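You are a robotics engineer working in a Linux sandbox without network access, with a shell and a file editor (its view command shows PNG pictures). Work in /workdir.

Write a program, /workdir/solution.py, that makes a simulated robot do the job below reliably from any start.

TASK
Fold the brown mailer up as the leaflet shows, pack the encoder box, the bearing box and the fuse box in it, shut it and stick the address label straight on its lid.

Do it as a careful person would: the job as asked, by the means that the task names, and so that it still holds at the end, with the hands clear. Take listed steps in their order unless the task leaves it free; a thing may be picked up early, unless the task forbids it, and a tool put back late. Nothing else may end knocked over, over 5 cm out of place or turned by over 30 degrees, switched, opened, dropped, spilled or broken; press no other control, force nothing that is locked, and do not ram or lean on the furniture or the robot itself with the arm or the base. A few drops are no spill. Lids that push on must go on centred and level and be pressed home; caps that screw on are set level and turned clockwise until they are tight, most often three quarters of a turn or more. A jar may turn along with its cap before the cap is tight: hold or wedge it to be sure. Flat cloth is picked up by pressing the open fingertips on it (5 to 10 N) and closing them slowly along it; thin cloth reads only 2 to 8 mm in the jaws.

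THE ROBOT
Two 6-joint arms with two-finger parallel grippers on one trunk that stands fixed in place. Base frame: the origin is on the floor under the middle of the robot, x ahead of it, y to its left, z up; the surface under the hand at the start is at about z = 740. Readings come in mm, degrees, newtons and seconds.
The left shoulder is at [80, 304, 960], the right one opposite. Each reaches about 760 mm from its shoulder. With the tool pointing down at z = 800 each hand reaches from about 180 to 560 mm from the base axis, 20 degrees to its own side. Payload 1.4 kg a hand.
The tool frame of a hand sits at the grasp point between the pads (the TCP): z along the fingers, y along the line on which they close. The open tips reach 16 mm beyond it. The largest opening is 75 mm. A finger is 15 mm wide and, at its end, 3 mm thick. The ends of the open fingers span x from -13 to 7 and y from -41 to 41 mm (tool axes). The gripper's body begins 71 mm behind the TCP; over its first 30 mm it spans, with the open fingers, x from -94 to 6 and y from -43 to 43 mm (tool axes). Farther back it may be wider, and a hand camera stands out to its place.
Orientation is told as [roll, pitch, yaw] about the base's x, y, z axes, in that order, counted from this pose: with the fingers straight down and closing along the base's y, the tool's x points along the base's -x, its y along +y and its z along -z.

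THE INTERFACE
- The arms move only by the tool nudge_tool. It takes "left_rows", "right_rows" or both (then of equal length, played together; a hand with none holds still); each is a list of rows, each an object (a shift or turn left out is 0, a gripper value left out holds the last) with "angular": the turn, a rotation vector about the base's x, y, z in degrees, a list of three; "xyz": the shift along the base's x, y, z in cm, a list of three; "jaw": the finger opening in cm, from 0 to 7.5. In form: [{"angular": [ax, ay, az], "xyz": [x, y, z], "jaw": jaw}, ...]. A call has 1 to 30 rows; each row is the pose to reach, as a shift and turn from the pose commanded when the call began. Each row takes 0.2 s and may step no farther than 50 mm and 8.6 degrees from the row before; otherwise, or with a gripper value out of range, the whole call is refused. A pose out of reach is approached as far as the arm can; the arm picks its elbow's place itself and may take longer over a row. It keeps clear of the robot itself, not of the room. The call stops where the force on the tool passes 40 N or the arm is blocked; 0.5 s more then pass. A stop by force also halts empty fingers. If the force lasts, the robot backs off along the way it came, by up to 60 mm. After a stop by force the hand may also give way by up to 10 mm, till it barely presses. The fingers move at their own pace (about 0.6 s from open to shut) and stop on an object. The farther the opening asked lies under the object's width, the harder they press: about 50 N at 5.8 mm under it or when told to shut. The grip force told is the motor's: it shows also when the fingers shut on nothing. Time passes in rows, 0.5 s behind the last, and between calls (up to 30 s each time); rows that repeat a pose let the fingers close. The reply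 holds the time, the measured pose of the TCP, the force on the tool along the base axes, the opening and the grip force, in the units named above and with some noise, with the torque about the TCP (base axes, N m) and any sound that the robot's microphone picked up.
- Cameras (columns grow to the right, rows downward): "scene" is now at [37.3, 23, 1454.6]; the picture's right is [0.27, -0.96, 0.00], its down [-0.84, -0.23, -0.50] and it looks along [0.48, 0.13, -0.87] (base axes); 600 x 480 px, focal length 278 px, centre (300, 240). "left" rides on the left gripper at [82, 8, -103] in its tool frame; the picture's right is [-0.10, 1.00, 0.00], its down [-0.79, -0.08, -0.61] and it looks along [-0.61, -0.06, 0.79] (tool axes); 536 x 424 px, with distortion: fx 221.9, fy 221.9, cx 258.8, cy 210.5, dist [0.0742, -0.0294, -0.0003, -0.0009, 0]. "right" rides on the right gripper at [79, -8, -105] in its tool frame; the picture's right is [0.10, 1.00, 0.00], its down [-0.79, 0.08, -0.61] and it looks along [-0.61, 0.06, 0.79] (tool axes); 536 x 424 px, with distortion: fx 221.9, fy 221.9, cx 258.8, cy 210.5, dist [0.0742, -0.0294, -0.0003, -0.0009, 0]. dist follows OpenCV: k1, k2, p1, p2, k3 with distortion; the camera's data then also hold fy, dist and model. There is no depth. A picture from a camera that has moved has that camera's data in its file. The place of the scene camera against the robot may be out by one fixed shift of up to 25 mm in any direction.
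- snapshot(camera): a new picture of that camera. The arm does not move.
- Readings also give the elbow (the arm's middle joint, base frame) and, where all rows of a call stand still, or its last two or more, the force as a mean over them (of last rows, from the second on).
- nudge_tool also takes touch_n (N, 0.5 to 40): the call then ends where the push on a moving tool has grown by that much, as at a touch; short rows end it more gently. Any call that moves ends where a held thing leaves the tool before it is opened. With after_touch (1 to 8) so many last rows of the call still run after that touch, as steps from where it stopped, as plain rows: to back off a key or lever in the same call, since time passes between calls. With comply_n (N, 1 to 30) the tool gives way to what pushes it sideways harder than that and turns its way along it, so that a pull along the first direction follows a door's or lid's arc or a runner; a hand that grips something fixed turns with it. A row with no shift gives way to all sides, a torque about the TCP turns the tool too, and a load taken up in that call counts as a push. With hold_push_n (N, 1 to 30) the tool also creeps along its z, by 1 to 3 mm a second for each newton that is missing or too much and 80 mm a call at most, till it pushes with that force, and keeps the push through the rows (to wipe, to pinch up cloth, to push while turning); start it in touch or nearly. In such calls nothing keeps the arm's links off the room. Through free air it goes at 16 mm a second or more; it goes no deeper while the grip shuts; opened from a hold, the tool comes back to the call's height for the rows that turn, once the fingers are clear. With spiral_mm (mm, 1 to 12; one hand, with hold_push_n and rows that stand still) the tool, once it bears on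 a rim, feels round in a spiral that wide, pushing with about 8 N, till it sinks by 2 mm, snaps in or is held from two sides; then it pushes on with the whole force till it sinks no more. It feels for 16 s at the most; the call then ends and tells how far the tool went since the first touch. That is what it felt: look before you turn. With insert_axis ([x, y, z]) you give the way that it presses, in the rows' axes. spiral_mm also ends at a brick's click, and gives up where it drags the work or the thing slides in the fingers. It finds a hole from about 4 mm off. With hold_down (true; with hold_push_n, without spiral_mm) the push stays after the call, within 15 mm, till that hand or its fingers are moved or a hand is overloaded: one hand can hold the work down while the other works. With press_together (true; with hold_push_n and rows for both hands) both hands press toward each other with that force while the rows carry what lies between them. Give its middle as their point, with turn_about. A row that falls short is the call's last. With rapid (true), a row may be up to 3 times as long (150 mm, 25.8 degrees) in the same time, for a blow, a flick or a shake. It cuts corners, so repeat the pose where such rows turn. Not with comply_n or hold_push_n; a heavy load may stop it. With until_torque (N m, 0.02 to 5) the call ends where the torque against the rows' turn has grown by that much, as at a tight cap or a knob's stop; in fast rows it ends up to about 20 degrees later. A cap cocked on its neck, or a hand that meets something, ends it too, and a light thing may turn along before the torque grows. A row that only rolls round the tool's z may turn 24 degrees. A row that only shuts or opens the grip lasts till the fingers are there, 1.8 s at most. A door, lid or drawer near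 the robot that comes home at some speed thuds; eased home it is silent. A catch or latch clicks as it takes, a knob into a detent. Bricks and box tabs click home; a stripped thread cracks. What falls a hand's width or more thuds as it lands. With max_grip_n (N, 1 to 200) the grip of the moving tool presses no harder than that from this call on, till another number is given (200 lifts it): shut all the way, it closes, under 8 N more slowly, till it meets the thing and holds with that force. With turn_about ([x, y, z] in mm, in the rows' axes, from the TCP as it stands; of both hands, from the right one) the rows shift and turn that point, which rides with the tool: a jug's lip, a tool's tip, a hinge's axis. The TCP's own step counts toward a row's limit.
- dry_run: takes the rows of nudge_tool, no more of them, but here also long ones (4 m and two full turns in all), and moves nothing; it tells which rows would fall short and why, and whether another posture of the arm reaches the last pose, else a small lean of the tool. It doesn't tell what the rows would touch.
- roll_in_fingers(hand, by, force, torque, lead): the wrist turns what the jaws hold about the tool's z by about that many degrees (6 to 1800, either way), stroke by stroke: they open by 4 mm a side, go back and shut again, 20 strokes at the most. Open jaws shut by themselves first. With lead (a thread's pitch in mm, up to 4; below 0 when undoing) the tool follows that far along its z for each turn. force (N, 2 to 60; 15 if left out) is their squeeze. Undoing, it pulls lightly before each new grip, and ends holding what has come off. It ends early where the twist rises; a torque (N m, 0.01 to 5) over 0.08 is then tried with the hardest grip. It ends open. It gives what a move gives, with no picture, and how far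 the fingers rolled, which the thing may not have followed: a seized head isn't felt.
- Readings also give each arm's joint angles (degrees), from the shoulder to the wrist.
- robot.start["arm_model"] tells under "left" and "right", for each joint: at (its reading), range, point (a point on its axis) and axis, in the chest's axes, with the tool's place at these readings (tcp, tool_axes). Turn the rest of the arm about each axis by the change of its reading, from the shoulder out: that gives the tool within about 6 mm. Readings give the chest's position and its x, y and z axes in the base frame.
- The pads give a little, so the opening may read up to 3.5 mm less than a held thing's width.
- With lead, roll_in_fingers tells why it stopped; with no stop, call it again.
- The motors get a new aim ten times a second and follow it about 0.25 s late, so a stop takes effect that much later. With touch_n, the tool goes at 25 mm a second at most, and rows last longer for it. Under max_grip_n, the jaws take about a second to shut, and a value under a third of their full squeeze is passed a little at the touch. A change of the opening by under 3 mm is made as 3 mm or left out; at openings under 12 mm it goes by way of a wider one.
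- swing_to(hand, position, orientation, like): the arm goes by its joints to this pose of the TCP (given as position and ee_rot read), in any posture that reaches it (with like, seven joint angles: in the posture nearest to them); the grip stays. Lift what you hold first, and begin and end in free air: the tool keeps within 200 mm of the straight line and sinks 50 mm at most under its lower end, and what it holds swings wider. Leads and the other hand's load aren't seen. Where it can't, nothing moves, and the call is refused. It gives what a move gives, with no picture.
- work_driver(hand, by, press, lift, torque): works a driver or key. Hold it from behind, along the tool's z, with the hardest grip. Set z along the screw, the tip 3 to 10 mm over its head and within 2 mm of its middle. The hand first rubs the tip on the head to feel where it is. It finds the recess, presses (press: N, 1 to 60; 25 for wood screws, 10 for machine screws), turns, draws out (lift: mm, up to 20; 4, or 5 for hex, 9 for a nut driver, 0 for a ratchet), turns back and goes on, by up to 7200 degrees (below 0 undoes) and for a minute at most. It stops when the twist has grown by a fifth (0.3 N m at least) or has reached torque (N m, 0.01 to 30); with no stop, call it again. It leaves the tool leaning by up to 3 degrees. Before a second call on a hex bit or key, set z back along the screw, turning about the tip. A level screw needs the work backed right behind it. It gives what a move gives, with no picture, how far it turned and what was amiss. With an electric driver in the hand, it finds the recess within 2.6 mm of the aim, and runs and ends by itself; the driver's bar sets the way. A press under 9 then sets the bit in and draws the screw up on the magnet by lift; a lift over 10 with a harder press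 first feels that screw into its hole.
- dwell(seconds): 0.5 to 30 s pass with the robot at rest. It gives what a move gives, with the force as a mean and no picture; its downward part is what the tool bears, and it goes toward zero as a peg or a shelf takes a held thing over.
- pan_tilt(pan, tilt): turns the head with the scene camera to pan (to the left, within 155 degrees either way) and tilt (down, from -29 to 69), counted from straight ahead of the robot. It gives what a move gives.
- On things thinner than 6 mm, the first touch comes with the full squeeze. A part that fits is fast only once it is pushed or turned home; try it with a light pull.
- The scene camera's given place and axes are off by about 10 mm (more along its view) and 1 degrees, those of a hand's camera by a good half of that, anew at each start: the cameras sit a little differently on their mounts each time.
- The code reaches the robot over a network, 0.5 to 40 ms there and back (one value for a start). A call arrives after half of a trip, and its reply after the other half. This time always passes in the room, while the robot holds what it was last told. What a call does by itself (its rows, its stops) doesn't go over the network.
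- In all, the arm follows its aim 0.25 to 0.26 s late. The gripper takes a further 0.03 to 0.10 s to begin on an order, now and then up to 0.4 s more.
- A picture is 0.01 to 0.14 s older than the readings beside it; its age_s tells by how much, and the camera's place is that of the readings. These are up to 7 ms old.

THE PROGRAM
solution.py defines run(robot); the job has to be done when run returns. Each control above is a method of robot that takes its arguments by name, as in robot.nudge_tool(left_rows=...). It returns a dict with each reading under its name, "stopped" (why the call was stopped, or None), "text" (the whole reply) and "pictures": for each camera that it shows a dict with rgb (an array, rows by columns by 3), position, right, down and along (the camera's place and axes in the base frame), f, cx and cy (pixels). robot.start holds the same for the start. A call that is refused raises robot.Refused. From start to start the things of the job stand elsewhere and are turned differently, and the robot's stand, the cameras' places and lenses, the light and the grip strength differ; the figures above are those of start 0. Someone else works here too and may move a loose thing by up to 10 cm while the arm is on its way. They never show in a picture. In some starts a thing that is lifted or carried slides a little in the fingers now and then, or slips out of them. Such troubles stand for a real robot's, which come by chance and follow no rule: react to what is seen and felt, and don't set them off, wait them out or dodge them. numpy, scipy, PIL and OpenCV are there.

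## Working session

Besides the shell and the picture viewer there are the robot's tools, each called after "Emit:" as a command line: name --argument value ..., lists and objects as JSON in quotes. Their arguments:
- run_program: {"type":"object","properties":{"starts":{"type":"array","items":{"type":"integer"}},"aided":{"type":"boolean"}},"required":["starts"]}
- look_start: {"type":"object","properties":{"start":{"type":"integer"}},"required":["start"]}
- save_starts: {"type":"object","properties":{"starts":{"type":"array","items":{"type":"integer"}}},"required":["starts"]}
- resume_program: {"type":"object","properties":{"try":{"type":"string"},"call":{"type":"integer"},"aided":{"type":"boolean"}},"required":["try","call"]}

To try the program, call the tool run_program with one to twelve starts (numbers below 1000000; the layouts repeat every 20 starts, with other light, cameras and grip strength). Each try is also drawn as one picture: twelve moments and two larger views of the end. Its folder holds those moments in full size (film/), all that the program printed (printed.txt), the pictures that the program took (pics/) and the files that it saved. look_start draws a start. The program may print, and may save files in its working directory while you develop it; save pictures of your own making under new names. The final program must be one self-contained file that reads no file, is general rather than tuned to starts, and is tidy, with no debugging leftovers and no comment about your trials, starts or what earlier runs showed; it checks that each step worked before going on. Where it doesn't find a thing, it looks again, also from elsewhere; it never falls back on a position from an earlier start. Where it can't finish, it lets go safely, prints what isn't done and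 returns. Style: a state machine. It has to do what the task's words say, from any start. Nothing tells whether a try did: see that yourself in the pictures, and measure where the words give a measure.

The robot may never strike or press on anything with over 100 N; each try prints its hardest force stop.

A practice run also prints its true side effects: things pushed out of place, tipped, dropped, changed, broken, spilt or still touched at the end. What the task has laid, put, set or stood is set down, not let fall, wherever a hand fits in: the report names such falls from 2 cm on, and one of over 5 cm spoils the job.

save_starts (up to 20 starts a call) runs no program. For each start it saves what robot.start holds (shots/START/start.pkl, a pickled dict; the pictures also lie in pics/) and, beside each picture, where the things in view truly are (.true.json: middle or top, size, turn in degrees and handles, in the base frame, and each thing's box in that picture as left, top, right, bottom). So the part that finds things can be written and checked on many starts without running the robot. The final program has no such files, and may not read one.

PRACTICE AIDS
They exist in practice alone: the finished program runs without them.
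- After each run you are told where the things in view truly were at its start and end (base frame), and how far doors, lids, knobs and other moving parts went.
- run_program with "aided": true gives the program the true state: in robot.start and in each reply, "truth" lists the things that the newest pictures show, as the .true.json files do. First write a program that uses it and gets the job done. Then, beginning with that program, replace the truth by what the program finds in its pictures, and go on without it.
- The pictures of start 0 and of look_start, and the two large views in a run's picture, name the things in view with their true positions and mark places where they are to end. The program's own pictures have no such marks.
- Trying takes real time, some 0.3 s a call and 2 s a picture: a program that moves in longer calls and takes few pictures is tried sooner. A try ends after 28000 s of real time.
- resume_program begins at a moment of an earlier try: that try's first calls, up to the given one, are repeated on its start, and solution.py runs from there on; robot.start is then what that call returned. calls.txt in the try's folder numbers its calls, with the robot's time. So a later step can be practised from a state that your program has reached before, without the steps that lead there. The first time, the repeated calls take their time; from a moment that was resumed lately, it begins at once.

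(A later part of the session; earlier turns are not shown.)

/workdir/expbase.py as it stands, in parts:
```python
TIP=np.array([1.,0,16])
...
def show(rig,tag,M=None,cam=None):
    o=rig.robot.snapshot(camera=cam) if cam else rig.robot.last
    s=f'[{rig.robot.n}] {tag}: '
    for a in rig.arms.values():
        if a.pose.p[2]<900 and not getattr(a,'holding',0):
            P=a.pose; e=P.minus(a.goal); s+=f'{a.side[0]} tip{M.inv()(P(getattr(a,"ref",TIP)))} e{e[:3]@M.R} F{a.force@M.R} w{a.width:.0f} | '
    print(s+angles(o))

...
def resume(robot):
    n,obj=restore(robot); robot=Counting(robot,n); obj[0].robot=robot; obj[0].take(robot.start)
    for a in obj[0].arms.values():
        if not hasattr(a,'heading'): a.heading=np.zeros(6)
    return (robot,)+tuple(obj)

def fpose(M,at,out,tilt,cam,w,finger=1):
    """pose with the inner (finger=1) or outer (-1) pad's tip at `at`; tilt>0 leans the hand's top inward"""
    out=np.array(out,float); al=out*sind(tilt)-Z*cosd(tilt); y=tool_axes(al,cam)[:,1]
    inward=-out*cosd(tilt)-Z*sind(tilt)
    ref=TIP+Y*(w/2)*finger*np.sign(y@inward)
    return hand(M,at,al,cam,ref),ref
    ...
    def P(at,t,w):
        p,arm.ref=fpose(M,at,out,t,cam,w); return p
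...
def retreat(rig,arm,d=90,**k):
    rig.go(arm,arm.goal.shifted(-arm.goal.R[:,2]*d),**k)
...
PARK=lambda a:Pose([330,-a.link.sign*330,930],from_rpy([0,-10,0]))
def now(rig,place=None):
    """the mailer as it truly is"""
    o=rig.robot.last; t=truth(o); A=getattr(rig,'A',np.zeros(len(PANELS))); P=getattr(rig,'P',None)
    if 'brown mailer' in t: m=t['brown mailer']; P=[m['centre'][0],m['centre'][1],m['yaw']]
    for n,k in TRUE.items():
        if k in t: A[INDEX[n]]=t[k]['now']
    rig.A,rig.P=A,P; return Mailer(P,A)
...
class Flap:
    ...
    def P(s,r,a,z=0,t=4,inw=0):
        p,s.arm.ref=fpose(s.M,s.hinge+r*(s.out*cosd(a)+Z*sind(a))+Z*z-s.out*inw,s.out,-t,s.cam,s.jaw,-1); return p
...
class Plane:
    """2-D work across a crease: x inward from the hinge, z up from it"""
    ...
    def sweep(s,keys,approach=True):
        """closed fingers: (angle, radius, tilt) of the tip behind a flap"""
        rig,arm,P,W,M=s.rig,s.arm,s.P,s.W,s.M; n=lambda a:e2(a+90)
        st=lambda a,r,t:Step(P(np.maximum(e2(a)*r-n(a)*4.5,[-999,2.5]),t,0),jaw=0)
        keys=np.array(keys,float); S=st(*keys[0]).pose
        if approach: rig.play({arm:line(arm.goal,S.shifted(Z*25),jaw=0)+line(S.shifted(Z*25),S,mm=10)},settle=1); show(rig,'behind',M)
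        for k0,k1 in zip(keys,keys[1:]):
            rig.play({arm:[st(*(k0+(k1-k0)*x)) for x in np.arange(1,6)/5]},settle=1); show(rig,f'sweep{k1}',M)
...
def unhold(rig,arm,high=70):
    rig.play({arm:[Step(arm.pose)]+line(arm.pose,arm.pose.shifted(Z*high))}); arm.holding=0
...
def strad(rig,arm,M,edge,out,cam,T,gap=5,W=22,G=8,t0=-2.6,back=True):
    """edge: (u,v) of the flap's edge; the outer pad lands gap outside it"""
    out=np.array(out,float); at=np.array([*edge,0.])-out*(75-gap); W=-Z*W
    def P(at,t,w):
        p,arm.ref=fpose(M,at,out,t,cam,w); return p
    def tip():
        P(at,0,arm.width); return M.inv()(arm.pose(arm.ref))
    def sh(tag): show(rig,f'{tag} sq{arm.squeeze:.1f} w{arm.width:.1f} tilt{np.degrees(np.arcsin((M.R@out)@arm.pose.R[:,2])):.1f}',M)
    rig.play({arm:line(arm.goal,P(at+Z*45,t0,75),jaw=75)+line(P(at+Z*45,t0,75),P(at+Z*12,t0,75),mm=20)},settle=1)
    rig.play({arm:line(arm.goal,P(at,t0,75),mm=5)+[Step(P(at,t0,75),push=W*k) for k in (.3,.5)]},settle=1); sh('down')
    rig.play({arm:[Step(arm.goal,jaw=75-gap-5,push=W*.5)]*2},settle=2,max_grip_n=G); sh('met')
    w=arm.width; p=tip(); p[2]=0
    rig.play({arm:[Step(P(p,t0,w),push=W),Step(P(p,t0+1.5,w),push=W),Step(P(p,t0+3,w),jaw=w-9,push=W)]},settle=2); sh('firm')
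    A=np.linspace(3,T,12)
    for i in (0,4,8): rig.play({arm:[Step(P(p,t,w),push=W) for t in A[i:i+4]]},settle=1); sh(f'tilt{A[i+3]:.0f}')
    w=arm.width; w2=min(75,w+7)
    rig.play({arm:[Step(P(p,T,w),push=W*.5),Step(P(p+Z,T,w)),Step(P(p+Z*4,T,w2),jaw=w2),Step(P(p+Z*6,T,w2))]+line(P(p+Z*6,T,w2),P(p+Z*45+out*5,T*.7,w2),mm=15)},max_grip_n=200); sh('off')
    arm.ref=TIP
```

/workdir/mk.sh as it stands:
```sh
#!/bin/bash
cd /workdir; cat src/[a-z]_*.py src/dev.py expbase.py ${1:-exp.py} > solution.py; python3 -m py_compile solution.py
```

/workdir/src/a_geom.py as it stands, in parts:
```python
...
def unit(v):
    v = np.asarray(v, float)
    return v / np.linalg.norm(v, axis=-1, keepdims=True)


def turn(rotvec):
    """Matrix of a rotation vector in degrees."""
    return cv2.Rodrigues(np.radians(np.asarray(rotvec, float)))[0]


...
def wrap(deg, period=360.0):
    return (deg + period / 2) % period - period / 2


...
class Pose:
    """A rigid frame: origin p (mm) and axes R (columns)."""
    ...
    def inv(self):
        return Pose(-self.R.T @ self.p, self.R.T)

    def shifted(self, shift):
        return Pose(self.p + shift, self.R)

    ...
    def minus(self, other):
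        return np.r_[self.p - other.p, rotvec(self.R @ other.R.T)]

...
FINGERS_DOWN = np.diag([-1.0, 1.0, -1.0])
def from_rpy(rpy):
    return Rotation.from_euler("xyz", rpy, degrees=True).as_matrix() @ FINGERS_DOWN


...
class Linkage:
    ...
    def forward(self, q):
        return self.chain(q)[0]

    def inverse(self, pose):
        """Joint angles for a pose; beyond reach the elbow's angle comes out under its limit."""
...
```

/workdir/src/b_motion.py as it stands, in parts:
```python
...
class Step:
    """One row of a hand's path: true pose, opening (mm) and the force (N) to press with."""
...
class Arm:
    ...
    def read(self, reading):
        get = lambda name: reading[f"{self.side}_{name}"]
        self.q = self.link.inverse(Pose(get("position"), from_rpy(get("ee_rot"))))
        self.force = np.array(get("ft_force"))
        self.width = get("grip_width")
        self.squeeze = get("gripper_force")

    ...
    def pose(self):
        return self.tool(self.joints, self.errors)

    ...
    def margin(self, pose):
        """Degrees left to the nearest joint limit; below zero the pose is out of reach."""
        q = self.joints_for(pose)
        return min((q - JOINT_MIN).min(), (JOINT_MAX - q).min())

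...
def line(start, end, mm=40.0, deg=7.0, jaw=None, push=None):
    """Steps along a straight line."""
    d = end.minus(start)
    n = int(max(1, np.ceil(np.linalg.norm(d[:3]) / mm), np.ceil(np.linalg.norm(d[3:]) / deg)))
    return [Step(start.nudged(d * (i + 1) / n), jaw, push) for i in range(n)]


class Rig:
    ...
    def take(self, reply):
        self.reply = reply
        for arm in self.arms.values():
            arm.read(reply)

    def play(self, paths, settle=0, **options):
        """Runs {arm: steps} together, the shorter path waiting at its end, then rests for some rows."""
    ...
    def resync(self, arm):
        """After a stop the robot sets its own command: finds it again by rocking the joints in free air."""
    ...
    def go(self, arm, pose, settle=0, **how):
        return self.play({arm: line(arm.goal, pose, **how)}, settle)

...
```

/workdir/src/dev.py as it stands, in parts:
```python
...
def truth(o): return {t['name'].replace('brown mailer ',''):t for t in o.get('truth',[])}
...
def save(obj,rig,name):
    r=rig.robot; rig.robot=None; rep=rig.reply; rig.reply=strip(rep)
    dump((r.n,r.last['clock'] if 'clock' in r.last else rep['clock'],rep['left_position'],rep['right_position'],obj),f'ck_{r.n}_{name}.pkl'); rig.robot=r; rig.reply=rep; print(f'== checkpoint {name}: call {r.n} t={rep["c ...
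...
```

Emit:
resume_program --try "051_start4" --call 39 --aided true

```text
start 4: the program ran to its end; ended at 80 s after 9 calls; force stops 0; side effects: parcel flap is still touched; picture: runs/057_start4/film.png
truly, at the start (base frame, mm): brown mailer middle [381.0, 39.0, 741.0], turned -94.0 degrees; encoder box middle [578.0, 373.0, 748.0], turned 28.0 degrees; brown mailer inside top [385.0, 39.0, 743.0], turned -94.0 degrees; bearing box middle [576.0, 457.0, 748.0], turned 180.0 degrees; fuse box middle [517.0, 258.0, 748.0], turned -120.0 degrees; address label middle [377.0, -287.0, 815.0], turned -67.0 degrees; label feeder middle [420.0, -268.0, 777.0], turned -67.0 degrees; brown mailer right inner wall middle [368.0, -165.0, 741.0], turned to -0.0 degrees (shut 90.0, open 0.0); brown mailer right wall top middle [371.0, -126.0, 741.0], turned to -0.0 degrees (shut 90.0, open 0.0); brown mailer right outer wall middle [373.0, -86.0, 741.0], turned to -0.0 degrees (shut 90.0, open 0.0); brown mailer right front ear middle [293.0, -61.0, 741.0], turned to -0.0 degrees (shut 90.0, open 0.0); brown mailer right back ear middle [456.0, -71.0, 741.0], turned to 0.0 degrees (shut 90.0, open 0.0); brown mailer left inner wall middle [394.0, 242.0, 741.0], turned to -0.0 degrees (shut 90.0, open 0.0); brown mailer right lid wing middle [537.0, -74.0, 741.0], turned to 0.0 degrees (shut 90.0, open 0.0)
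truly, at the end (base frame, mm): brown mailer middle [379.0, 60.0, 742.0], turned -13.0 degrees; encoder box middle [578.0, 373.0, 748.0], turned 28.0 degrees; brown mailer inside top [380.0, 64.0, 743.0], turned -13.0 degrees; bearing box middle [576.0, 457.0, 748.0], turned 180.0 degrees; fuse box middle [408.0, 366.0, 748.0], turned -174.0 degrees; address label middle [377.0, -287.0, 815.0], turned -67.0 degrees; brown mailer tuck flap middle [430.0, 287.0, 765.0], turned to 45.2 degrees (shut 90.0, open 0.0); brown mailer lid middle [415.0, 221.0, 741.0], turned to 0.0 degrees (shut 90.0, open 0.0); brown mailer left lid wing middle [314.0, 242.0, 742.0], turned to 0.5 degrees (shut 90.0, open 0.0); brown mailer right lid wing middle [516.0, 197.0, 742.0], turned to 0.2 degrees (shut 90.0, open 0.0); brown mailer back wall middle [398.0, 141.0, 742.0], turned to -0.0 degrees (shut 90.0, open 0.0); brown mailer left back ear middle [294.0, 162.0, 742.0], turned to 0.6 degrees (shut 90.0, open 0.0); brown mailer right back ear middle [500.0, 117.0, 742.0], turned to 0.2 degrees (shut 90.0, open 0.0); label feeder middle [420.0, -268.0, 777.0], turned -67.0 degrees; brown mailer left outer wall middle [257.0, 87.0, 742.0], turned to -0.0 degrees (shut 90.0, open 0.0); brown mailer right outer wall middle [501.0, 33.0, 742.0], turned to 0.0 degrees (shut 90.0, open 0.0)
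truly, parts that move: brown mailer right inner wall turns from 90 (shut) to 0 (open) degrees: -0 at the start, -0 to -0 on the way, -0 at the end; brown mailer right wall top turns from 90 (shut) to 0 (open) degrees: -0 at the start, -0 to 0.1 on the way, 0.1 at the end; brown mailer right outer wall turns from 90 (shut) to 0 (open) degrees: -0 at the start, -0 to -0 on the way, 0 at the end; brown mailer right front ear turns from 90 (shut) to 0 (open) degrees: -0 at the start, -0 to 0.1 on the way, 0.1 at the end; brown mailer right back ear turns from 90 (shut) to 0 (open) degrees: 0 at the start, 0 to 0.2 on the way, 0.2 at the end; brown mailer left inner wall turns from 90 (shut) to 0 (open) degrees: -0 at the start, -0 to -0 on the way, -0 at the end; brown mailer right lid wing turns from 90 (shut) to 0 (open) degrees: 0 at the start, 0 to 0.2 on the way, 0.2 at the end; brown mailer left back ear turns from 90 (shut) to 0 (open) degrees: 0.6 at the start, 0.6 to 0.6 on the way, 0.6 at the end
restored /workdir/runs/051_start4/ck_39_spun.pkl 0.2
[42] down sq0.1 w74.7 tilt-2.8: l tip[ -0.1 204.2   0.9] e[-0.1 -0.8  0.8] F[-1.4 -1.5  9.8] w75 | M[379, 60, 742] -12 t0 
[43] met sq7.0 w67.3 tilt-2.3: l tip[ -0.1 205.2   0.2] e[-0.1  0.2  0.4] F[2.2 1.5 9.6] w67 | M[380, 61, 742] -13 t0 
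[44] firm sq6.7 w67.2 tilt-1.6: l tip[ -0.4 210.2   0.8] e[-0.5  1.6 -0.4] F[ 2.4  4.5 21.6] w67 | M[380, 61, 742] -13 t0 T=1
[45] tilt14 sq11.7 w64.8 tilt11.5: l tip[ -0.1 210.9   1.2] e[-0.3  2.6  0.2] F[ 1.8  4.3 22.4] w65 | M[379, 61, 742] -13 t0 T=14
[46] tilt28 sq9.2 w64.3 tilt26.1: l tip[ -0.3 210.5   1.3] e[-0.2  2.3  0.6] F[-4.2  2.9 23.5] w64 | M[379, 61, 742] -13 t0 T=29
[47] tilt42 sq5.9 w63.8 tilt41.0: l tip[ -0.8 210.1   1.8] e[-0.6  1.6  1.5] F[-4.6  3.6 24.4] w64 | M[379, 61, 742] -13 t0 T=44
call cut short: stopped in row 3 (left hand): the held thing left the tool; the commanded pose is now the measured one []
aborted
```

```bash
cd /workdir && python3 - <<'EOF'
s=open('expbase.py').read()
s=s.replace("""[Step(P(p,T,w),push=W*.5),Step(P(p+Z,T,w)),Step(P(p+Z*4,T,w2),jaw=w2),Step(P(p+Z*6,T,w2))]+line(P(p+Z*6,T,w2)""",
"""[Step(P(p,T,w),push=W*.4),Step(P(p+Z,T,w2),jaw=w2,push=W*.1),Step(P(p+Z*4,T,w2))]+line(P(p+Z*4,T,w2)""")
open('expbase.py','w').write(s)
EOF
./mk.sh
```

```text
(no output)
```

Emit:
resume_program --try "051_start4" --call 39 --aided true

```text
start 4: the program ran to its end; ended at 120 s after 31 calls; force stops 0; side effects: parcel is still touched; parcel flap is still touched; picture: runs/058_start4/film.png
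truly, at the start (base frame, mm): brown mailer middle [381.0, 39.0, 741.0], turned -94.0 degrees; encoder box middle [578.0, 373.0, 748.0], turned 28.0 degrees; brown mailer inside top [385.0, 39.0, 743.0], turned -94.0 degrees; bearing box middle [576.0, 457.0, 748.0], turned 180.0 degrees; fuse box middle [517.0, 258.0, 748.0], turned -120.0 degrees; address label middle [377.0, -287.0, 815.0], turned -67.0 degrees; label feeder middle [420.0, -268.0, 777.0], turned -67.0 degrees; brown mailer right inner wall middle [368.0, -165.0, 741.0], turned to -0.0 degrees (shut 90.0, open 0.0); brown mailer right wall top middle [371.0, -126.0, 741.0], turned to -0.0 degrees (shut 90.0, open 0.0); brown mailer right outer wall middle [373.0, -86.0, 741.0], turned to -0.0 degrees (shut 90.0, open 0.0); brown mailer right front ear middle [293.0, -61.0, 741.0], turned to -0.0 degrees (shut 90.0, open 0.0); brown mailer right back ear middle [456.0, -71.0, 741.0], turned to 0.0 degrees (shut 90.0, open 0.0); brown mailer left inner wall middle [394.0, 242.0, 741.0], turned to -0.0 degrees (shut 90.0, open 0.0); brown mailer right lid wing middle [537.0, -74.0, 741.0], turned to 0.0 degrees (shut 90.0, open 0.0)
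truly, at the end (base frame, mm): brown mailer middle [380.0, 61.0, 741.0], turned -12.0 degrees; encoder box middle [578.0, 373.0, 748.0], turned 28.0 degrees; brown mailer inside top [380.0, 65.0, 743.0], turned -12.0 degrees; bearing box middle [576.0, 457.0, 748.0], turned 180.0 degrees; fuse box middle [399.0, 366.0, 748.0], turned 178.0 degrees; brown mailer lid middle [404.0, 170.0, 840.0], turned to 0.0 degrees (shut 90.0, open 0.0); brown mailer front wall middle [362.0, -19.0, 742.0], turned to 0.0 degrees (shut 90.0, open 0.0); brown mailer tuck flap middle [411.0, 203.0, 909.0], turned to 16.0 degrees (shut 90.0, open 0.0); brown mailer back wall middle [394.0, 126.0, 772.0], turned to 56.8 degrees (shut 90.0, open 0.0); brown mailer right lid wing middle [504.0, 147.0, 839.0], turned to 0.2 degrees (shut 90.0, open 0.0); brown mailer left lid wing middle [302.0, 191.0, 839.0], turned to 0.4 degrees (shut 90.0, open 0.0); brown mailer right front ear middle [465.0, -41.0, 742.0], turned to 0.1 degrees (shut 90.0, open 0.0); brown mailer left front ear middle [259.0, 5.0, 742.0], turned to 0.4 degrees (shut 90.0, open 0.0); brown mailer right outer wall middle [502.0, 34.0, 742.0], turned to 0.0 degrees (shut 90.0, open 0.0); brown mailer right back ear middle [497.0, 103.0, 771.0], turned to 0.2 degrees (shut 90.0, open 0.0); brown mailer left outer wall middle [258.0, 88.0, 742.0], turned to 0.0 degrees (shut 90.0, open 0.0)
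truly, parts that move: brown mailer right inner wall turns from 90 (shut) to 0 (open) degrees: -0 at the start, -0 to -0 on the way, -0 at the end; brown mailer right wall top turns from 90 (shut) to 0 (open) degrees: -0 at the start, -0 to 0.1 on the way, 0.1 at the end; brown mailer right outer wall turns from 90 (shut) to 0 (open) degrees: -0 at the start, -0 to -0 on the way, 0 at the end; brown mailer right front ear turns from 90 (shut) to 0 (open) degrees: -0 at the start, -0 to 0.1 on the way, 0.1 at the end; brown mailer right back ear turns from 90 (shut) to 0 (open) degrees: 0 at the start, 0 to 0.2 on the way, 0.2 at the end; brown mailer left inner wall turns from 90 (shut) to 0 (open) degrees: -0 at the start, -0 to -0 on the way, -0 at the end; brown mailer right lid wing turns from 90 (shut) to 0 (open) degrees: 0 at the start, 0 to 0.2 on the way, 0.2 at the end; brown mailer left back ear turns from 90 (shut) to 0 (open) degrees: 0.6 at the start, 0.6 to 0.6 on the way, 0.6 at the end
1   1.7] e[-0.5  1.9  1.4] F[-4.8  3.7 24.6] w64 | M[379, 61, 742] -13 t0 T=43
[48] off sq0.1 w71.2 tilt30.7: l tip[  0.1 217.7  47.7] e[-0.3  2.9  3.2] F[ 5.  -0.7 -0.9] w71 | M[379, 60, 742] -12 t0 T=17
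[51] down sq0.1 w74.8 tilt-2.6: l tip[  1.8 -40.5   3.9] e[ 1.5 -0.5  3.9] F[ 0.3  0.3 12. ] w75 | M[379, 60, 742] -12 t0 
[52] met sq0.1 w62.1 tilt-1.4: l tip[  2.4 -45.    1.9] e[ 2.3 -4.7  2.7] F[-4.9  2.3 11.1] w62 | M[380, 61, 742] -12 t0 
[53] firm sq6.2 w53.6 tilt0.2: l tip[  2.1 -53.1   1.3] e[-0.7 -1.7  1.2] F[ 0.9 -2.3 22.8] w54 | M[380, 61, 741] -12 t0 
[54] tilt14 sq0.0 w52.0 tilt13.0: l tip[  2.8 -52.7   0.7] e[-0.1 -1.9  0. ] F[ 2.  -3.  21.8] w52 | M[380, 61, 741] -12 t0 
[55] tilt30 sq0.0 w51.5 tilt28.4: l tip[  2.7 -52.5  -0.2] e[-0.1 -1.7 -0.7] F[ 1.7 -2.3 22.5] w52 | M[380, 61, 741] -12 t0 
[56] tilt45 sq0.0 w51.1 tilt44.2: l tip[  2.5 -52.7  -0.5] e[ 0.  -1.7 -0.7] F[-0.  -1.8 23.3] w51 | M[380, 61, 741] -12 t0 
[57] off sq0.0 w58.4 tilt33.2: l tip[  4.4 -63.   47.6] e[ 1.3 -5.7  3.1] F[-0.1  0.4 -2.2] w58 | M[380, 61, 742] -12 t0 
hold margin 61.2
[59] hold: l tip[-41.1 115.6  90.5] e[-1.4  3.3  0.4] F[ 4.2  0.2 -1.6] w58 | r tip[ -5.6 -27.2  -2.6] e[-5.5 -1.1  0.4] F[ 0.5  2.1 19.5] w0 | M[380, 62, 741] -12 t0 
== checkpoint cracked: call 59 t=102.3
[60] behind: l tip[  1.9 294.6  -1.3] e[ 1.7  3.  -2.2] F[1.4 0.6 2.1] w0 | M[380, 62, 741] -12 t0 T=17
[61] sweep[  0. 213.  38.]: l tip[ -1.8 267.4  -0.4] e[-1.9  7.8 -1.3] F[ 5.3  7.7 -2. ] w0 | M[380, 62, 741] -12 t0 T=18
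[62] sweep[ 35. 205.  38.]: l tip[ -2.3 221.3 109.7] e[-2.1  4.  -2.5] F[ 5.6  4.8 -1. ] w0 | M[380, 62, 741] -12 t0 B=20 Lid=12 T=28
[63] sweep[ 75. 200.  42.]: M[380, 62, 741] -12 t0 B=60 Lid=12 T=28
[64] sweep[ 90. 140.  42.]: l tip[  0.1  50.4 139.3] e[ 0.2 -0.4  0.6] F[-0.3  2.   2.4] w0 | M[380, 61, 741] -12 t0 B=86 Lid=7 T=19
[65] sweep[100.  65.  40.]: l tip[-0.7 44.6 70.9] e[-0.6  5.   7.6] F[0.5 2.4 6.4] w0 | M[380, 61, 741] -12 t0 B=94 Lid=1 T=18
[66] sweep[128.  62.  35.]: l tip[-1.3 11.2 61. ] e[-1.2 -0.2 10.6] F[0.1 2.7 6. ] w0 | M[380, 61, 741] -12 t0 B=122 Lid=-5 T=16
[67] sweep[100.  62.  35.]: l tip[-1.8 42.2 60.2] e[-1.7  2.1 -0.2] F[-2.2  0.2 -1.6] w0 | M[380, 61, 741] -12 t0 B=97 T=16
[68] sweep[65. 62. 50.]: l tip[-0.6 77.6 50.7] e[-0.5  0.7 -2. ] F[-4.4 -2.2  1.2] w0 | M[380, 61, 741] -12 t0 B=64 T=16
[70] off: l tip[  3.5 107.5  78.3] e[ 3.3  0.2 -0.3] F[-0.1 -0.8 -1.2] w0 | M[380, 61, 741] -12 t0 B=57 T=16
== checkpoint back: call 70 t=119.6
```

```bash
cd /workdir && cat >> expbase.py <<'EOF'
def strad(rig,arm,M,edge,out,cam,T,w0=75,W=22,G=8):
    """edge: (u,v) of the flap's edge. The outer pad is slid up to it first."""
    out=np.array(out,float); E=np.array([*edge,-3.]); W=-Z*W; t0=-2.3
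    def P(at,t,w,f=1):
        p,arm.ref=fpose(M,at,out,t,cam,w,f); return p
    def tip():
        P(E,0,arm.width); return M.inv()(arm.pose(arm.ref))
    def sh(tag): show(rig,f'{tag} sq{arm.squeeze:.1f} w{arm.width:.1f} tilt{np.degrees(np.arcsin((M.R@out)@arm.pose.R[:,2])):.1f}',M)
    O=lambda d,z=0,t=-7:P(E+out*d+Z*z,t,w0,-1); inw=-M.R@out
    rig.play({arm:line(arm.goal,O(8,45),jaw=w0)+line(O(8,45),O(8,12),mm=20)},settle=1)
    rig.play({arm:line(arm.goal,O(8),mm=5)+[Step(O(8),push=-Z*3)]+[Step(O(d),push=-Z*2.5+inw*2.5) for d in (4,0,-3,-4)]},settle=1); sh('slid')
    d=(M.inv()(arm.pose(arm.ref))-E)@out
    rig.play({arm:[Step(O(d,0,t),push=W*k) for t,k in((-5,.15),(-3,.2),(t0,.35),(t0,.5))]},settle=1); sh('down')
    p=tip(); p[2]=0
    rig.play({arm:[Step(P(p,t0,w0),jaw=w0-4,push=W*.7),Step(P(p,t0+1,w0-1),push=W),Step(P(p,t0+2,w0-1),push=W),Step(P(p,t0+3,w0-2),jaw=w0-11,push=W)]},settle=2,max_grip_n=G); sh('firm')
    w=arm.width; p=tip(); p[2]=0
    A=np.linspace(3,T,12)
    for i in (0,6): rig.play({arm:[Step(P(p,t,w),push=W) for t in A[i:i+6]]},settle=1); sh(f'tilt{A[i+5]:.0f}')
    w=arm.width; w2=min(75,w+7)
    rig.play({arm:[Step(P(p,T,w),push=W*.4),Step(P(p+Z,T,w2),jaw=w2,push=W*.1),Step(P(p+Z*4+out*2,T,w2))]+line(P(p+Z*4+out*2,T,w2),P(p+Z*45+out*8,T*.7,w2),mm=15)},max_grip_n=200); sh('off')
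    arm.ref=TIP
def holdw(rig,arm,p,lean,back=0,N=20,high=70,jaw=0,yaw=0):
    if getattr(arm,'holding',0): unhold(rig,arm,high)
    R=turn(X*lean*arm.link.sign)@turn(-Y*back)@turn(Z*yaw)@FINGERS_DOWN; H=Pose(p-R@TIP,R); arm.ref=TIP
    rig.play({arm:line(arm.goal,H.shifted(Z*high),jaw=jaw)+line(H.shifted(Z*high),H.shifted(Z*20))+line(H.shifted(Z*20),H.shifted(-Z*3),mm=8)+[Step(H.shifted(-Z*3),push=-Z*N*k) for k in (.5,1)]},settle=1)
    show(rig,'hold',now(rig).pose); arm.holding=1
EOF
cat > exp.py <<'EOF'
def main(robot):
    robot,rig,*M=resume(robot); L,R=rig.left,rig.right
    rig.go(R,PARK(R))
    strad(rig,L,now(rig).pose,(0,275),Y,-X,42,w0=70)
    rig.go(L,L.goal.shifted(Z*30))
    strad(rig,L,now(rig).pose,(-30,-119),-Y,-X,45)
    rig.go(L,L.goal.shifted(Z*30+Y*200))
    M=now(rig).pose
    holdw(rig,R,M([0,-28,0]),36)
    save((rig,M),rig,'cracked')
    p=Plane(rig,L,M,(0,46.5),Y,cam=-X)
    p.sweep([(0,245,38),(0,213,38),(35,205,38),(75,200,42),(90,140,42),(100,55,40),(143,55,35),(100,55,35),(70,62,50)])
    retreat(rig,L,40); show(rig,'off',M)
    save((rig,M),rig,'back')
    unhold(rig,R,30); rig.go(R,R.goal.shifted(Z*20-Y*90))
    rig.go(L,L.goal.shifted(-X*210+Z*30)); 
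    holdw(rig,L,M([-135,0,0]),0,jaw=50,yaw=-12)
    p=Plane(rig,R,M,(45,-46.5),-Y,cam=-X)
    p.sweep([(0,90,38),(0,58,38),(45,55,40),(90,55,35),(137,55,30),(100,55,35),(65,58,45)])
    retreat(rig,R,40); show(rig,'off',M,'scene')
    save((rig,M),rig,'front')
EOF
./mk.sh
```

```text
(no output)
```

Emit:
resume_program --try "051_start4" --call 39 --aided true

```text
start 4: the program ran to its end; ended at 125 s after 31 calls; force stops 0; side effects: none; picture: runs/059_start4/film.png
truly, at the start (base frame, mm): brown mailer middle [381.0, 39.0, 741.0], turned -94.0 degrees; encoder box middle [578.0, 373.0, 748.0], turned 28.0 degrees; brown mailer inside top [385.0, 39.0, 743.0], turned -94.0 degrees; bearing box middle [576.0, 457.0, 748.0], turned 180.0 degrees; fuse box middle [517.0, 258.0, 748.0], turned -120.0 degrees; address label middle [377.0, -287.0, 815.0], turned -67.0 degrees; label feeder middle [420.0, -268.0, 777.0], turned -67.0 degrees; brown mailer right inner wall middle [368.0, -165.0, 741.0], turned to -0.0 degrees (shut 90.0, open 0.0); brown mailer right wall top middle [371.0, -126.0, 741.0], turned to -0.0 degrees (shut 90.0, open 0.0); brown mailer right outer wall middle [373.0, -86.0, 741.0], turned to -0.0 degrees (shut 90.0, open 0.0); brown mailer right front ear middle [293.0, -61.0, 741.0], turned to -0.0 degrees (shut 90.0, open 0.0); brown mailer right back ear middle [456.0, -71.0, 741.0], turned to 0.0 degrees (shut 90.0, open 0.0); brown mailer left inner wall middle [394.0, 242.0, 741.0], turned to -0.0 degrees (shut 90.0, open 0.0); brown mailer right lid wing middle [537.0, -74.0, 741.0], turned to 0.0 degrees (shut 90.0, open 0.0)
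truly, at the end (base frame, mm): brown mailer middle [379.0, 60.0, 748.0], turned -13.0 degrees; encoder box middle [578.0, 373.0, 748.0], turned 28.0 degrees; brown mailer inside top [380.0, 64.0, 749.0], turned -13.0 degrees; bearing box middle [576.0, 457.0, 748.0], turned 180.0 degrees; fuse box middle [398.0, 345.0, 748.0], turned -180.0 degrees; address label middle [377.0, -287.0, 815.0], turned -67.0 degrees; brown mailer front wall middle [362.0, -17.0, 769.0], turned to 17.7 degrees (shut 90.0, open 0.0); brown mailer right front ear middle [465.0, -39.0, 768.0], turned to 0.1 degrees (shut 90.0, open 0.0); brown mailer left inner wall middle [180.0, 104.0, 748.0], turned to -0.0 degrees (shut 90.0, open 0.0); brown mailer left front ear middle [260.0, 7.0, 768.0], turned to 0.4 degrees (shut 90.0, open 0.0); brown mailer left wall top middle [218.0, 95.0, 748.0], turned to -0.0 degrees (shut 90.0, open 0.0); brown mailer left outer wall middle [257.0, 87.0, 748.0], turned to 0.0 degrees (shut 90.0, open 0.0); brown mailer left back ear middle [294.0, 161.0, 742.0], turned to 0.6 degrees (shut 90.0, open 0.0); brown mailer left lid wing middle [313.0, 240.0, 750.0], turned to 0.4 degrees (shut 90.0, open 0.0); brown mailer right outer wall middle [501.0, 33.0, 748.0], turned to 0.0 degrees (shut 90.0, open 0.0); label feeder middle [420.0, -268.0, 777.0], turned -67.0 degrees
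truly, parts that move: brown mailer right inner wall turns from 90 (shut) to 0 (open) degrees: -0 at the start, -0 to -0 on the way, -0 at the end; brown mailer right wall top turns from 90 (shut) to 0 (open) degrees: -0 at the start, -0 to 0.1 on the way, 0.1 at the end; brown mailer right outer wall turns from 90 (shut) to 0 (open) degrees: -0 at the start, -0 to -0 on the way, 0 at the end; brown mailer right front ear turns from 90 (shut) to 0 (open) degrees: -0 at the start, -0 to 0.1 on the way, 0.1 at the end; brown mailer right back ear turns from 90 (shut) to 0 (open) degrees: 0 at the start, 0 to 0.2 on the way, 0.2 at the end; brown mailer left inner wall turns from 90 (shut) to 0 (open) degrees: -0 at the start, -0 to -0 on the way, -0 at the end; brown mailer right lid wing turns from 90 (shut) to 0 (open) degrees: 0 at the start, 0 to 0.2 on the way, 0.2 at the end; brown mailer left back ear turns from 90 (shut) to 0 (open) degrees: 0.6 at the start, 0.6 to 0.6 on the way, 0.6 at the end
3
[47] off sq0.1 w70.4 tilt30.6: l tip[  1.1 224.   47.4] e[0.2 2.9 2.9] F[ 0.9 -0.5 -2.1] w70 | M[379, 60, 742] -13 t0 T=17
[50] slid sq0.0 w75.0 tilt-5.4: l tip[ -28.9 -123.1   -3.5] e[ 0.9 -7.6 -1.4] F[ 2.8 -6.6  1.3] w75 | M[379, 60, 742] -13 t0 
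[51] down sq0.1 w74.9 tilt-2.0: l tip[ -28.3 -123.1   -2.5] e[1.6 0.1 0.3] F[ 3.4 -2.1  9.8] w75 | M[379, 60, 742] -13 t0 
[52] firm sq24.1 w69.2 tilt-0.9: l tip[-28.5 -49.4   1. ] e[-0.5 -1.7 -0. ] F[ 3.2 -6.7 21.7] w69 | M[379, 59, 742] -12 t0 F=1
[53] tilt22 sq6.7 w69.3 tilt19.6: l tip[-29.1 -49.9   1.3] e[-1.   0.2  0.2] F[ 0.4 -4.4 23.6] w69 | M[379, 59, 741] -12 t0 F=22
[54] tilt45 sq7.9 w69.5 tilt43.5: l tip[-28.8 -49.2   2.9] e[-0.5  1.2  2.5] F[-0.7 -1.3 27.9] w70 | M[379, 59, 741] -12 t0 F=45
[55] off sq0.0 w75.0 tilt32.2: l tip[-28.8 -61.4  46.7] e[-0.6 -1.7  2. ] F[-0.3  1.7 -3.4] w75 | M[379, 59, 742] -12 t0 F=18
[57] hold: l tip[-73.5 108.5  94.8] e[-1.5  2.6  0.2] F[ 4.5  0.6 -1.3] w75 | r tip[ -5.1 -30.8  -1.5] e[-4.9 -2.7  1.5] F[ 0.2  0.9 20. ] w0 | M[379, 59, 741] -12 t0 F=18
== checkpoint cracked: call 57 t=103.3
[58] behind: l tip[  4.3 294.8  14.4] e[ 3.9  3.2 13.5] F[-3.  -1.7  7.8] w0 | M[379, 59, 741] -12 t0 F=18 T=17
[59] sweep[  0. 213.  38.]: l tip[ -1.5 272.8  12.8] e[-1.8 13.2 11.9] F[3.4 9.4 2. ] w0 | M[379, 59, 741] -12 t0 F=18 T=19
[60] sweep[ 35. 205.  38.]: l tip[ -2.  227.1 110.7] e[-1.9  9.5 -1.3] F[5.1 5.7 0.1] w0 | M[379, 59, 741] -13 t0 F=18 B=14 Lid=14 T=36
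[61] sweep[ 75. 200.  42.]: M[379, 59, 741] -13 t0 F=18 B=7
[62] sweep[ 90. 140.  42.]: l tip[  1.3  52.2 136. ] e[ 1.4  1.2 -2.5] F[0.2 1.1 1.7] w0 | M[379, 59, 741] -13 t0 F=18 B=7 Lid=11
[63] sweep[100.  55.  40.]: l tip[ 0.  42.1 51.6] e[ 0.   0.8 -1.9] F[0.1 0.5 2. ] w0 | M[379, 59, 741] -13 t0 F=18 B=7 Lid=11
[64] sweep[143.  55.  35.]: l tip[ 1.2  4.5 35.4] e[ 1.2 -0.8  0.2] F[0.1 0.9 1.7] w0 | M[379, 59, 741] -13 t0 F=18 B=7 Lid=11
[65] sweep[100.  55.  35.]: l tip[-2.  42.5 49.4] e[-1.9  1.1 -4. ] F[-0.1 -0.2 -3. ] w0 | M[379, 59, 741] -13 t0 F=18 B=7 Lid=11
[66] sweep[70. 62. 50.]: l tip[-1.4 73.6 54.2] e[-1.4  1.6 -1. ] F[-5.6 -3.   1.1] w0 | M[379, 59, 741] -13 t0 F=18 B=7 Lid=11
[67] off: l tip[  2.8 104.9  80.8] e[ 2.6  2.4 -0.2] F[ 0.1  0.  -2.3] w0 | M[379, 59, 741] -13 t0 F=18 B=7 Lid=11 T=18
== checkpoint back: call 67 t=120.8
call cut short: None ["left hand out of reach, approached as far as the arm can: row 6 (row 6: the arm would meet the robot's body; short by 3.0 mm and 0.0 degrees)"]
aborted
```

```bash
cd /workdir && cat >> expbase.py <<'EOF'
BOXES={'encoder box':(85,52),'bearing box':(75,48),'fuse box':(65,42)}
def above(arm,p,yaw,lean=0):
    az=np.degrees(np.arctan2(*(p-arm.link.root)[1::-1])); yaw=az+wrap(yaw-az,180)
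    R=turn(Z*yaw)@FINGERS_DOWN; P=Pose(p-R@TIP,R); way=unit((p-arm.link.root)*[1,1,0])
    for t in range(0,41,2):
        Rt=turn(np.cross(way,Z)*t)@R; P=Pose(p-Rt@TIP,Rt)
        if min(arm.margin(P),arm.margin(P.shifted(Z*60)))>3: break
    return P
def pick(rig,arm,name):
    t=truth(rig.robot.snapshot(camera='scene'))[name]; P=above(arm,np.array([*t['centre'][:2],743.]),t['yaw'])
    rig.play({arm:line(arm.goal,P.shifted(Z*60),jaw=75)+line(P.shifted(Z*60),P,mm=15)},settle=1)
    rig.play({arm:[Step(P,jaw=0)]},settle=4,max_grip_n=15); print('picked',name,arm.width,arm.squeeze)
    rig.go(arm,P.shifted(Z*60),mm=20); return P
def put(rig,arm,P):
    rig.play({arm:line(arm.goal,P.shifted(Z*50))+line(P.shifted(Z*50),P.shifted(-Z*2),mm=12)},settle=1)
    rig.play({arm:[Step(P,jaw=min(75,arm.width+15))]*2+line(P,P.shifted(Z*60),mm=20)},max_grip_n=200)
EOF
cat > exp.py <<'EOF'
def main(robot):
    robot,rig,*M=resume(robot); L,R=rig.left,rig.right
    rig.play({R:line(R.goal,PARK(R)),L:line(L.goal,Pose([250,450,930],from_rpy([0,-10,0])))})
    pick(rig,L,'fuse box'); put(rig,L,above(L,np.array([330,520,743.]),30))
    strad(rig,L,now(rig).pose,(0,275),Y,-X,42,w0=70)
    rig.go(L,L.goal.shifted(Z*30))
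    strad(rig,L,now(rig).pose,(-30,-119),-Y,-X,45)
    rig.go(L,L.goal.shifted(Z*30+Y*200))
    M=now(rig).pose
    holdw(rig,R,M([0,-28,0]),36)
    save((rig,M),rig,'cracked')
    p=Plane(rig,L,M,(0,46.5),Y,cam=-X)
    p.sweep([(0,245,38),(0,208,38),(35,200,38),(75,195,42),(90,140,42),(100,55,40),(143,55,35),(100,55,35),(70,62,50)])
    retreat(rig,L,40); show(rig,'off',M)
    save((rig,M),rig,'back')
EOF
./mk.sh
```

```text
(no output)
```

Emit:
resume_program --try "051_start4" --call 39 --aided true

```text
start 4: the program ran to its end; ended at 107 s after 22 calls; force stops 1, the hardest at 40 N; side effects: parcel front is still touched; picture: runs/060_start4/film.png
truly, at the start (base frame, mm): brown mailer middle [381.0, 39.0, 741.0], turned -94.0 degrees; encoder box middle [578.0, 373.0, 748.0], turned 28.0 degrees; brown mailer inside top [385.0, 39.0, 743.0], turned -94.0 degrees; bearing box middle [576.0, 457.0, 748.0], turned 180.0 degrees; fuse box middle [517.0, 258.0, 748.0], turned -120.0 degrees; address label middle [377.0, -287.0, 815.0], turned -67.0 degrees; label feeder middle [420.0, -268.0, 777.0], turned -67.0 degrees; brown mailer right inner wall middle [368.0, -165.0, 741.0], turned to -0.0 degrees (shut 90.0, open 0.0); brown mailer right wall top middle [371.0, -126.0, 741.0], turned to -0.0 degrees (shut 90.0, open 0.0); brown mailer right outer wall middle [373.0, -86.0, 741.0], turned to -0.0 degrees (shut 90.0, open 0.0); brown mailer right front ear middle [293.0, -61.0, 741.0], turned to -0.0 degrees (shut 90.0, open 0.0); brown mailer right back ear middle [456.0, -71.0, 741.0], turned to 0.0 degrees (shut 90.0, open 0.0); brown mailer left inner wall middle [394.0, 242.0, 741.0], turned to -0.0 degrees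 (shut 90.0, open 0.0); brown mailer right lid wing middle [537.0, -74.0, 741.0], turned to 0.0 degrees (shut 90.0, open 0.0)
truly, at the end (base frame, mm): brown mailer middle [380.0, 60.0, 741.0], turned -12.0 degrees; encoder box middle [578.0, 373.0, 748.0], turned 28.0 degrees; brown mailer inside top [381.0, 64.0, 743.0], turned -12.0 degrees; bearing box middle [576.0, 457.0, 748.0], turned 180.0 degrees; fuse box middle [408.0, 365.0, 748.0], turned -176.0 degrees; address label middle [377.0, -287.0, 815.0], turned -67.0 degrees; brown mailer front wall middle [365.0, -9.0, 768.0], turned to 46.4 degrees (shut 90.0, open 0.0); brown mailer left front ear middle [262.0, 14.0, 767.0], turned to 0.4 degrees (shut 90.0, open 0.0); brown mailer left outer wall middle [257.0, 87.0, 742.0], turned to 0.2 degrees (shut 90.0, open 0.0); brown mailer right front ear middle [468.0, -31.0, 767.0], turned to 0.1 degrees (shut 90.0, open 0.0); brown mailer back wall middle [397.0, 142.0, 741.0], turned to 0.0 degrees (shut 90.0, open 0.0); brown mailer left wall top middle [219.0, 95.0, 742.0], turned to -0.0 degrees (shut 90.0, open 0.0); brown mailer right outer wall middle [502.0, 34.0, 742.0], turned to 0.1 degrees (shut 90.0, open 0.0); brown mailer left back ear middle [294.0, 162.0, 742.0], turned to 0.6 degrees (shut 90.0, open 0.0); label feeder middle [420.0, -268.0, 777.0], turned -67.0 degrees; brown mailer left inner wall middle [181.0, 103.0, 742.0], turned to -0.0 degrees (shut 90.0, open 0.0)
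truly, parts that move: brown mailer right inner wall turns from 90 (shut) to 0 (open) degrees: -0 at the start, -0 to -0 on the way, -0 at the end; brown mailer right wall top turns from 90 (shut) to 0 (open) degrees: -0 at the start, -0 to 0.1 on the way, 0.1 at the end; brown mailer right outer wall turns from 90 (shut) to 0 (open) degrees: -0 at the start, -0 to 0.1 on the way, 0.1 at the end; brown mailer right front ear turns from 90 (shut) to 0 (open) degrees: -0 at the start, -0 to 0.1 on the way, 0.1 at the end; brown mailer right back ear turns from 90 (shut) to 0 (open) degrees: 0 at the start, 0 to 0.2 on the way, 0.2 at the end; brown mailer left inner wall turns from 90 (shut) to 0 (open) degrees: -0 at the start, -0 to -0 on the way, -0 at the end; brown mailer right lid wing turns from 90 (shut) to 0 (open) degrees: 0 at the start, 0 to 0.2 on the way, 0.2 at the end; brown mailer left back ear turns from 90 (shut) to 0 (open) degrees: 0.6 at the start, 0.6 to 0.6 on the way, 0.6 at the end
restored /workdir/runs/051_start4/ck_39_spun.pkl 0.2
picked fuse box 53.9 0.1
[48] slid sq1.2 w70.1 tilt-5.8: l tip[  1.2 279.1  -3.9] e[ 1.2  7.7 -1.6] F[3.3 4.8 2.7] w70 | M[379, 60, 742] -12 t0 
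[49] down sq0.0 w69.8 tilt-2.4: l tip[  1.2 279.   -3.1] e[ 1.2 -0.1 -0. ] F[ 3.9  0.6 10.5] w70 | M[379, 60, 742] -12 t0 
[50] firm sq6.8 w66.7 tilt-1.3: l tip[  1.4 210.2   0.8] e[-0.1  1.6 -0.4] F[ 2.8  3.1 21.4] w67 | M[380, 61, 742] -12 t0 T=1
[51] tilt21 sq5.9 w66.1 tilt18.2: l tip[  1.1 210.3   1.6] e[-0.4  0.5  0.5] F[-0.2  3.7 21.6] w66 | M[380, 61, 742] -12 t0 T=21
[52] tilt42 sq4.9 w65.0 tilt40.5: l tip[  0.6 209.8   2.2] e[-0.7 -0.2  1.8] F[-3.7  3.  23.2] w65 | M[380, 61, 742] -12 t0 T=44
[53] off sq0.1 w72.4 tilt30.6: l tip[  1.5 222.   46.3] e[-0.   2.5  1.8] F[ 0.1 -0.2 -2.8] w72 | M[379, 60, 742] -12 t0 T=17
[56] slid sq0.0 w75.0 tilt-5.7: l tip[ -28.  -121.4   -3.3] e[ 1.9 -5.9 -1.1] F[ 5.4 -6.4  1.3] w75 | M[379, 60, 742] -12 t0 
[57] down sq0.0 w74.9 tilt-1.9: l tip[ -27.1 -121.6   -2.3] e[ 2.8 -0.1  0.4] F[ 4.7 -2.3  9.9] w75 | M[379, 60, 742] -12 t0 
[58] firm sq6.8 w71.5 tilt-1.1: l tip[-27.3 -48.    1. ] e[-0.6 -1.8 -0.1] F[ 2.7 -6.6 21.9] w72 | M[379, 59, 741] -12 t0 F=1
[59] tilt22 sq3.5 w71.0 tilt19.5: l tip[-27.8 -48.    1.1] e[-0.8 -0.5 -0.2] F[ 1.9 -4.8 22.6] w71 | M[379, 59, 741] -12 t0 F=22
[60] tilt45 sq4.8 w69.7 tilt43.8: l tip[-27.8 -47.7   2.3] e[-0.5  0.4  2. ] F[ 0.7 -0.6 26.5] w70 | M[379, 59, 741] -12 t0 F=46
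call cut short: stopped in row 2 (left hand): the force on the tool passed its limit at 40 N (the readings are from after the stop); the commanded pose is now the measured one []
aborted
```

```bash
cd /workdir && python3 - <<'EOF'
s=open('expbase.py').read()
s=s.replace("""    w=arm.width; w2=min(75,w+7)
    rig.play({arm:[Step(P(p,T,w),push=W*.4),Step(P(p+Z,T,w2),jaw=w2,push=W*.1),Step(P(p+Z*4+out*2,T,w2))]""",
"""    w=arm.width; w2=min(75,w+3.5)
    rig.play({arm:[Step(P(p,T,w),push=W*.3)]*2+[Step(P(p+Z*2,T,w2)),Step(P(p+Z*3,T,w2),jaw=w2),Step(P(p+Z*6+out*2,T,w2))]""")
s=s.replace("""line(P(p+Z*4+out*2,T,w2),P(p+Z*45+out*8""","""line(P(p+Z*6+out*2,T,w2),P(p+Z*45+out*8""")
s=s.replace("""    rig.play({arm:[Step(P,jaw=0)]},settle=4,max_grip_n=15); print""","""    rig.play({arm:[Step(P,jaw=BOXES[name][1]+6)]*2}); rig.play({arm:[Step(P,jaw=0)]},settle=4,max_grip_n=15); print""")
open('expbase.py','w').write(s)
EOF
./mk.sh; sed -n 38,48p runs/060_start4/calls.txt | cut -c1-300
```

```text
38 62.6 s nudge_tool
39 64.5 s nudge_tool
40 66.9 s nudge_tool
41 66.9 s snapshot
42 69.7 s nudge_tool
43 71.2 s nudge_tool
44 72.8 s nudge_tool
45 75.5 s nudge_tool
46 77.1 s nudge_tool
47 79.6 s nudge_tool
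48 82.0 s nudge_tool
```

Emit:
resume_program --try "051_start4" --call 39 --aided true

```text
start 4: the program ran to its end; ended at 92 s after 15 calls; force stops 0; side effects: parcel flap is still touched; picture: runs/061_start4/film.png
truly, at the start (base frame, mm): brown mailer middle [381.0, 39.0, 741.0], turned -94.0 degrees; encoder box middle [578.0, 373.0, 748.0], turned 28.0 degrees; brown mailer inside top [385.0, 39.0, 743.0], turned -94.0 degrees; bearing box middle [576.0, 457.0, 748.0], turned 180.0 degrees; fuse box middle [517.0, 258.0, 748.0], turned -120.0 degrees; address label middle [377.0, -287.0, 815.0], turned -67.0 degrees; label feeder middle [420.0, -268.0, 777.0], turned -67.0 degrees; brown mailer right inner wall middle [368.0, -165.0, 741.0], turned to -0.0 degrees (shut 90.0, open 0.0); brown mailer right wall top middle [371.0, -126.0, 741.0], turned to -0.0 degrees (shut 90.0, open 0.0); brown mailer right outer wall middle [373.0, -86.0, 741.0], turned to -0.0 degrees (shut 90.0, open 0.0); brown mailer right front ear middle [293.0, -61.0, 741.0], turned to -0.0 degrees (shut 90.0, open 0.0); brown mailer right back ear middle [456.0, -71.0, 741.0], turned to 0.0 degrees (shut 90.0, open 0.0); brown mailer left inner wall middle [394.0, 242.0, 741.0], turned to -0.0 degrees (shut 90.0, open 0.0); brown mailer right lid wing middle [537.0, -74.0, 741.0], turned to 0.0 degrees (shut 90.0, open 0.0)
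truly, at the end (base frame, mm): brown mailer middle [389.0, 61.0, 742.0], turned -10.0 degrees; encoder box middle [578.0, 373.0, 748.0], turned 28.0 degrees; brown mailer inside top [390.0, 65.0, 743.0], turned -10.0 degrees; bearing box middle [576.0, 457.0, 748.0], turned 180.0 degrees; fuse box middle [328.0, 522.0, 748.0], turned -155.0 degrees; address label middle [377.0, -287.0, 815.0], turned -67.0 degrees; brown mailer tuck flap middle [430.0, 290.0, 764.0], turned to 44.1 degrees (shut 90.0, open 0.0); brown mailer lid middle [418.0, 223.0, 741.0], turned to -0.0 degrees (shut 90.0, open 0.0); brown mailer right lid wing middle [519.0, 203.0, 742.0], turned to 0.2 degrees (shut 90.0, open 0.0); brown mailer left lid wing middle [316.0, 239.0, 742.0], turned to 0.4 degrees (shut 90.0, open 0.0); brown mailer back wall middle [404.0, 143.0, 741.0], turned to -0.0 degrees (shut 90.0, open 0.0); brown mailer right back ear middle [507.0, 123.0, 742.0], turned to 0.2 degrees (shut 90.0, open 0.0); brown mailer left back ear middle [300.0, 159.0, 742.0], turned to 0.6 degrees (shut 90.0, open 0.0); label feeder middle [420.0, -268.0, 777.0], turned -67.0 degrees; brown mailer right outer wall middle [512.0, 39.0, 742.0], turned to 0.0 degrees (shut 90.0, open 0.0); brown mailer left outer wall middle [266.0, 83.0, 742.0], turned to 0.0 degrees (shut 90.0, open 0.0)
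truly, parts that move: brown mailer right inner wall turns from 90 (shut) to 0 (open) degrees: -0 at the start, -0 to -0 on the way, -0 at the end; brown mailer right wall top turns from 90 (shut) to 0 (open) degrees: -0 at the start, -0 to 0.1 on the way, 0.1 at the end; brown mailer right outer wall turns from 90 (shut) to 0 (open) degrees: -0 at the start, -0 to -0 on the way, 0 at the end; brown mailer right front ear turns from 90 (shut) to 0 (open) degrees: -0 at the start, -0 to 0.1 on the way, 0.1 at the end; brown mailer right back ear turns from 90 (shut) to 0 (open) degrees: 0 at the start, 0 to 0.2 on the way, 0.2 at the end; brown mailer left inner wall turns from 90 (shut) to 0 (open) degrees: -0 at the start, -0 to -0 on the way, -0 at the end; brown mailer right lid wing turns from 90 (shut) to 0 (open) degrees: 0 at the start, 0 to 0.2 on the way, 0.2 at the end; brown mailer left back ear turns from 90 (shut) to 0 (open) degrees: 0.6 at the start, 0.6 to 0.6 on the way, 0.6 at the end
restored /workdir/runs/051_start4/ck_39_spun.pkl 0.2
picked fuse box 43.2 15.3
[49] slid sq1.0 w70.4 tilt-5.3: l tip[  0.6 280.4  -4. ] e[ 0.9  8.9 -2. ] F[4.8 5.4 2.3] w70 | M[389, 60, 742] -10 t0 
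[50] down sq0.1 w70.0 tilt-2.4: l tip[  1.  280.1  -3.3] e[ 0.8 -0.3 -0.2] F[ 4.3  0.3 10.6] w70 | M[389, 60, 742] -10 t0 
[51] firm sq7.1 w65.5 tilt-1.0: l tip[  0.7 210.7   0.9] e[-0.   1.  -0.1] F[ 2.1  3.3 21.3] w66 | M[389, 61, 742] -10 t0 T=2
[52] tilt21 sq4.1 w64.9 tilt18.7: l tip[  1.  211.5   1.8] e[0.3 0.5 0.9] F[-3.7  3.3 24.8] w65 | M[389, 61, 742] -10 t0 T=22
[53] tilt42 sq4.6 w64.1 tilt40.5: l tip[ -0.2 210.9   2.1] e[-0.5 -0.1  1.7] F[-4.2  2.2 24.6] w64 | M[389, 61, 742] -10 t0 T=43
call cut short: stopped in row 4 (left hand): the held thing left the tool; the commanded pose is now the measured one []
aborted
```

```bash
cd /workdir && python3 - <<'EOF'
s=open('expbase.py').read()
s=s.replace("""    rig.play({arm:[Step(P(p,T,w),push=W*.3)]*2+[Step(P(p+Z*2,T,w2)),Step(P(p+Z*3,T,w2),jaw=w2),Step(P(p+Z*6+out*2,T,w2))]""",
"""    rig.play({arm:[Step(P(p,T,w),push=W*.35)]})
    rig.play({arm:[Step(P(p,T,w),push=W*.2,jaw=w2),Step(P(p+Z*2,T,w2)),Step(P(p+Z*6+out*2,T,w2))]""")
s+='''
def swing_test(rig,arm):
    P=arm.link.forward(arm.q).shifted(Z*15)
    rpy=Rotation.from_matrix(P.R@FINGERS_DOWN).as_euler('xyz',degrees=True)
    rig.take(rig.robot.swing_to(hand=arm.side,position=P.p.tolist(),orientation=rpy.tolist())); print(rig.reply['text'][:300])
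    arm.command=P; print('after swing',arm.link.forward(arm.q).minus(P))
    m=arm.link.inverse(P); rig.resync(arm); print('resync says',arm.link.inverse(arm.command)-(m+2.5*np.array([0.5, -0.8, 1, -1, 1, 1])))
'''
open('expbase.py','w').write(s)
s=open('exp.py').read()
s=s.replace("    pick(rig,L","    swing_test(rig,R); swing_test(rig,R)\n    pick(rig,L")
open('exp.py','w').write(s)
EOF
./mk.sh
```

```text
(no output)
```

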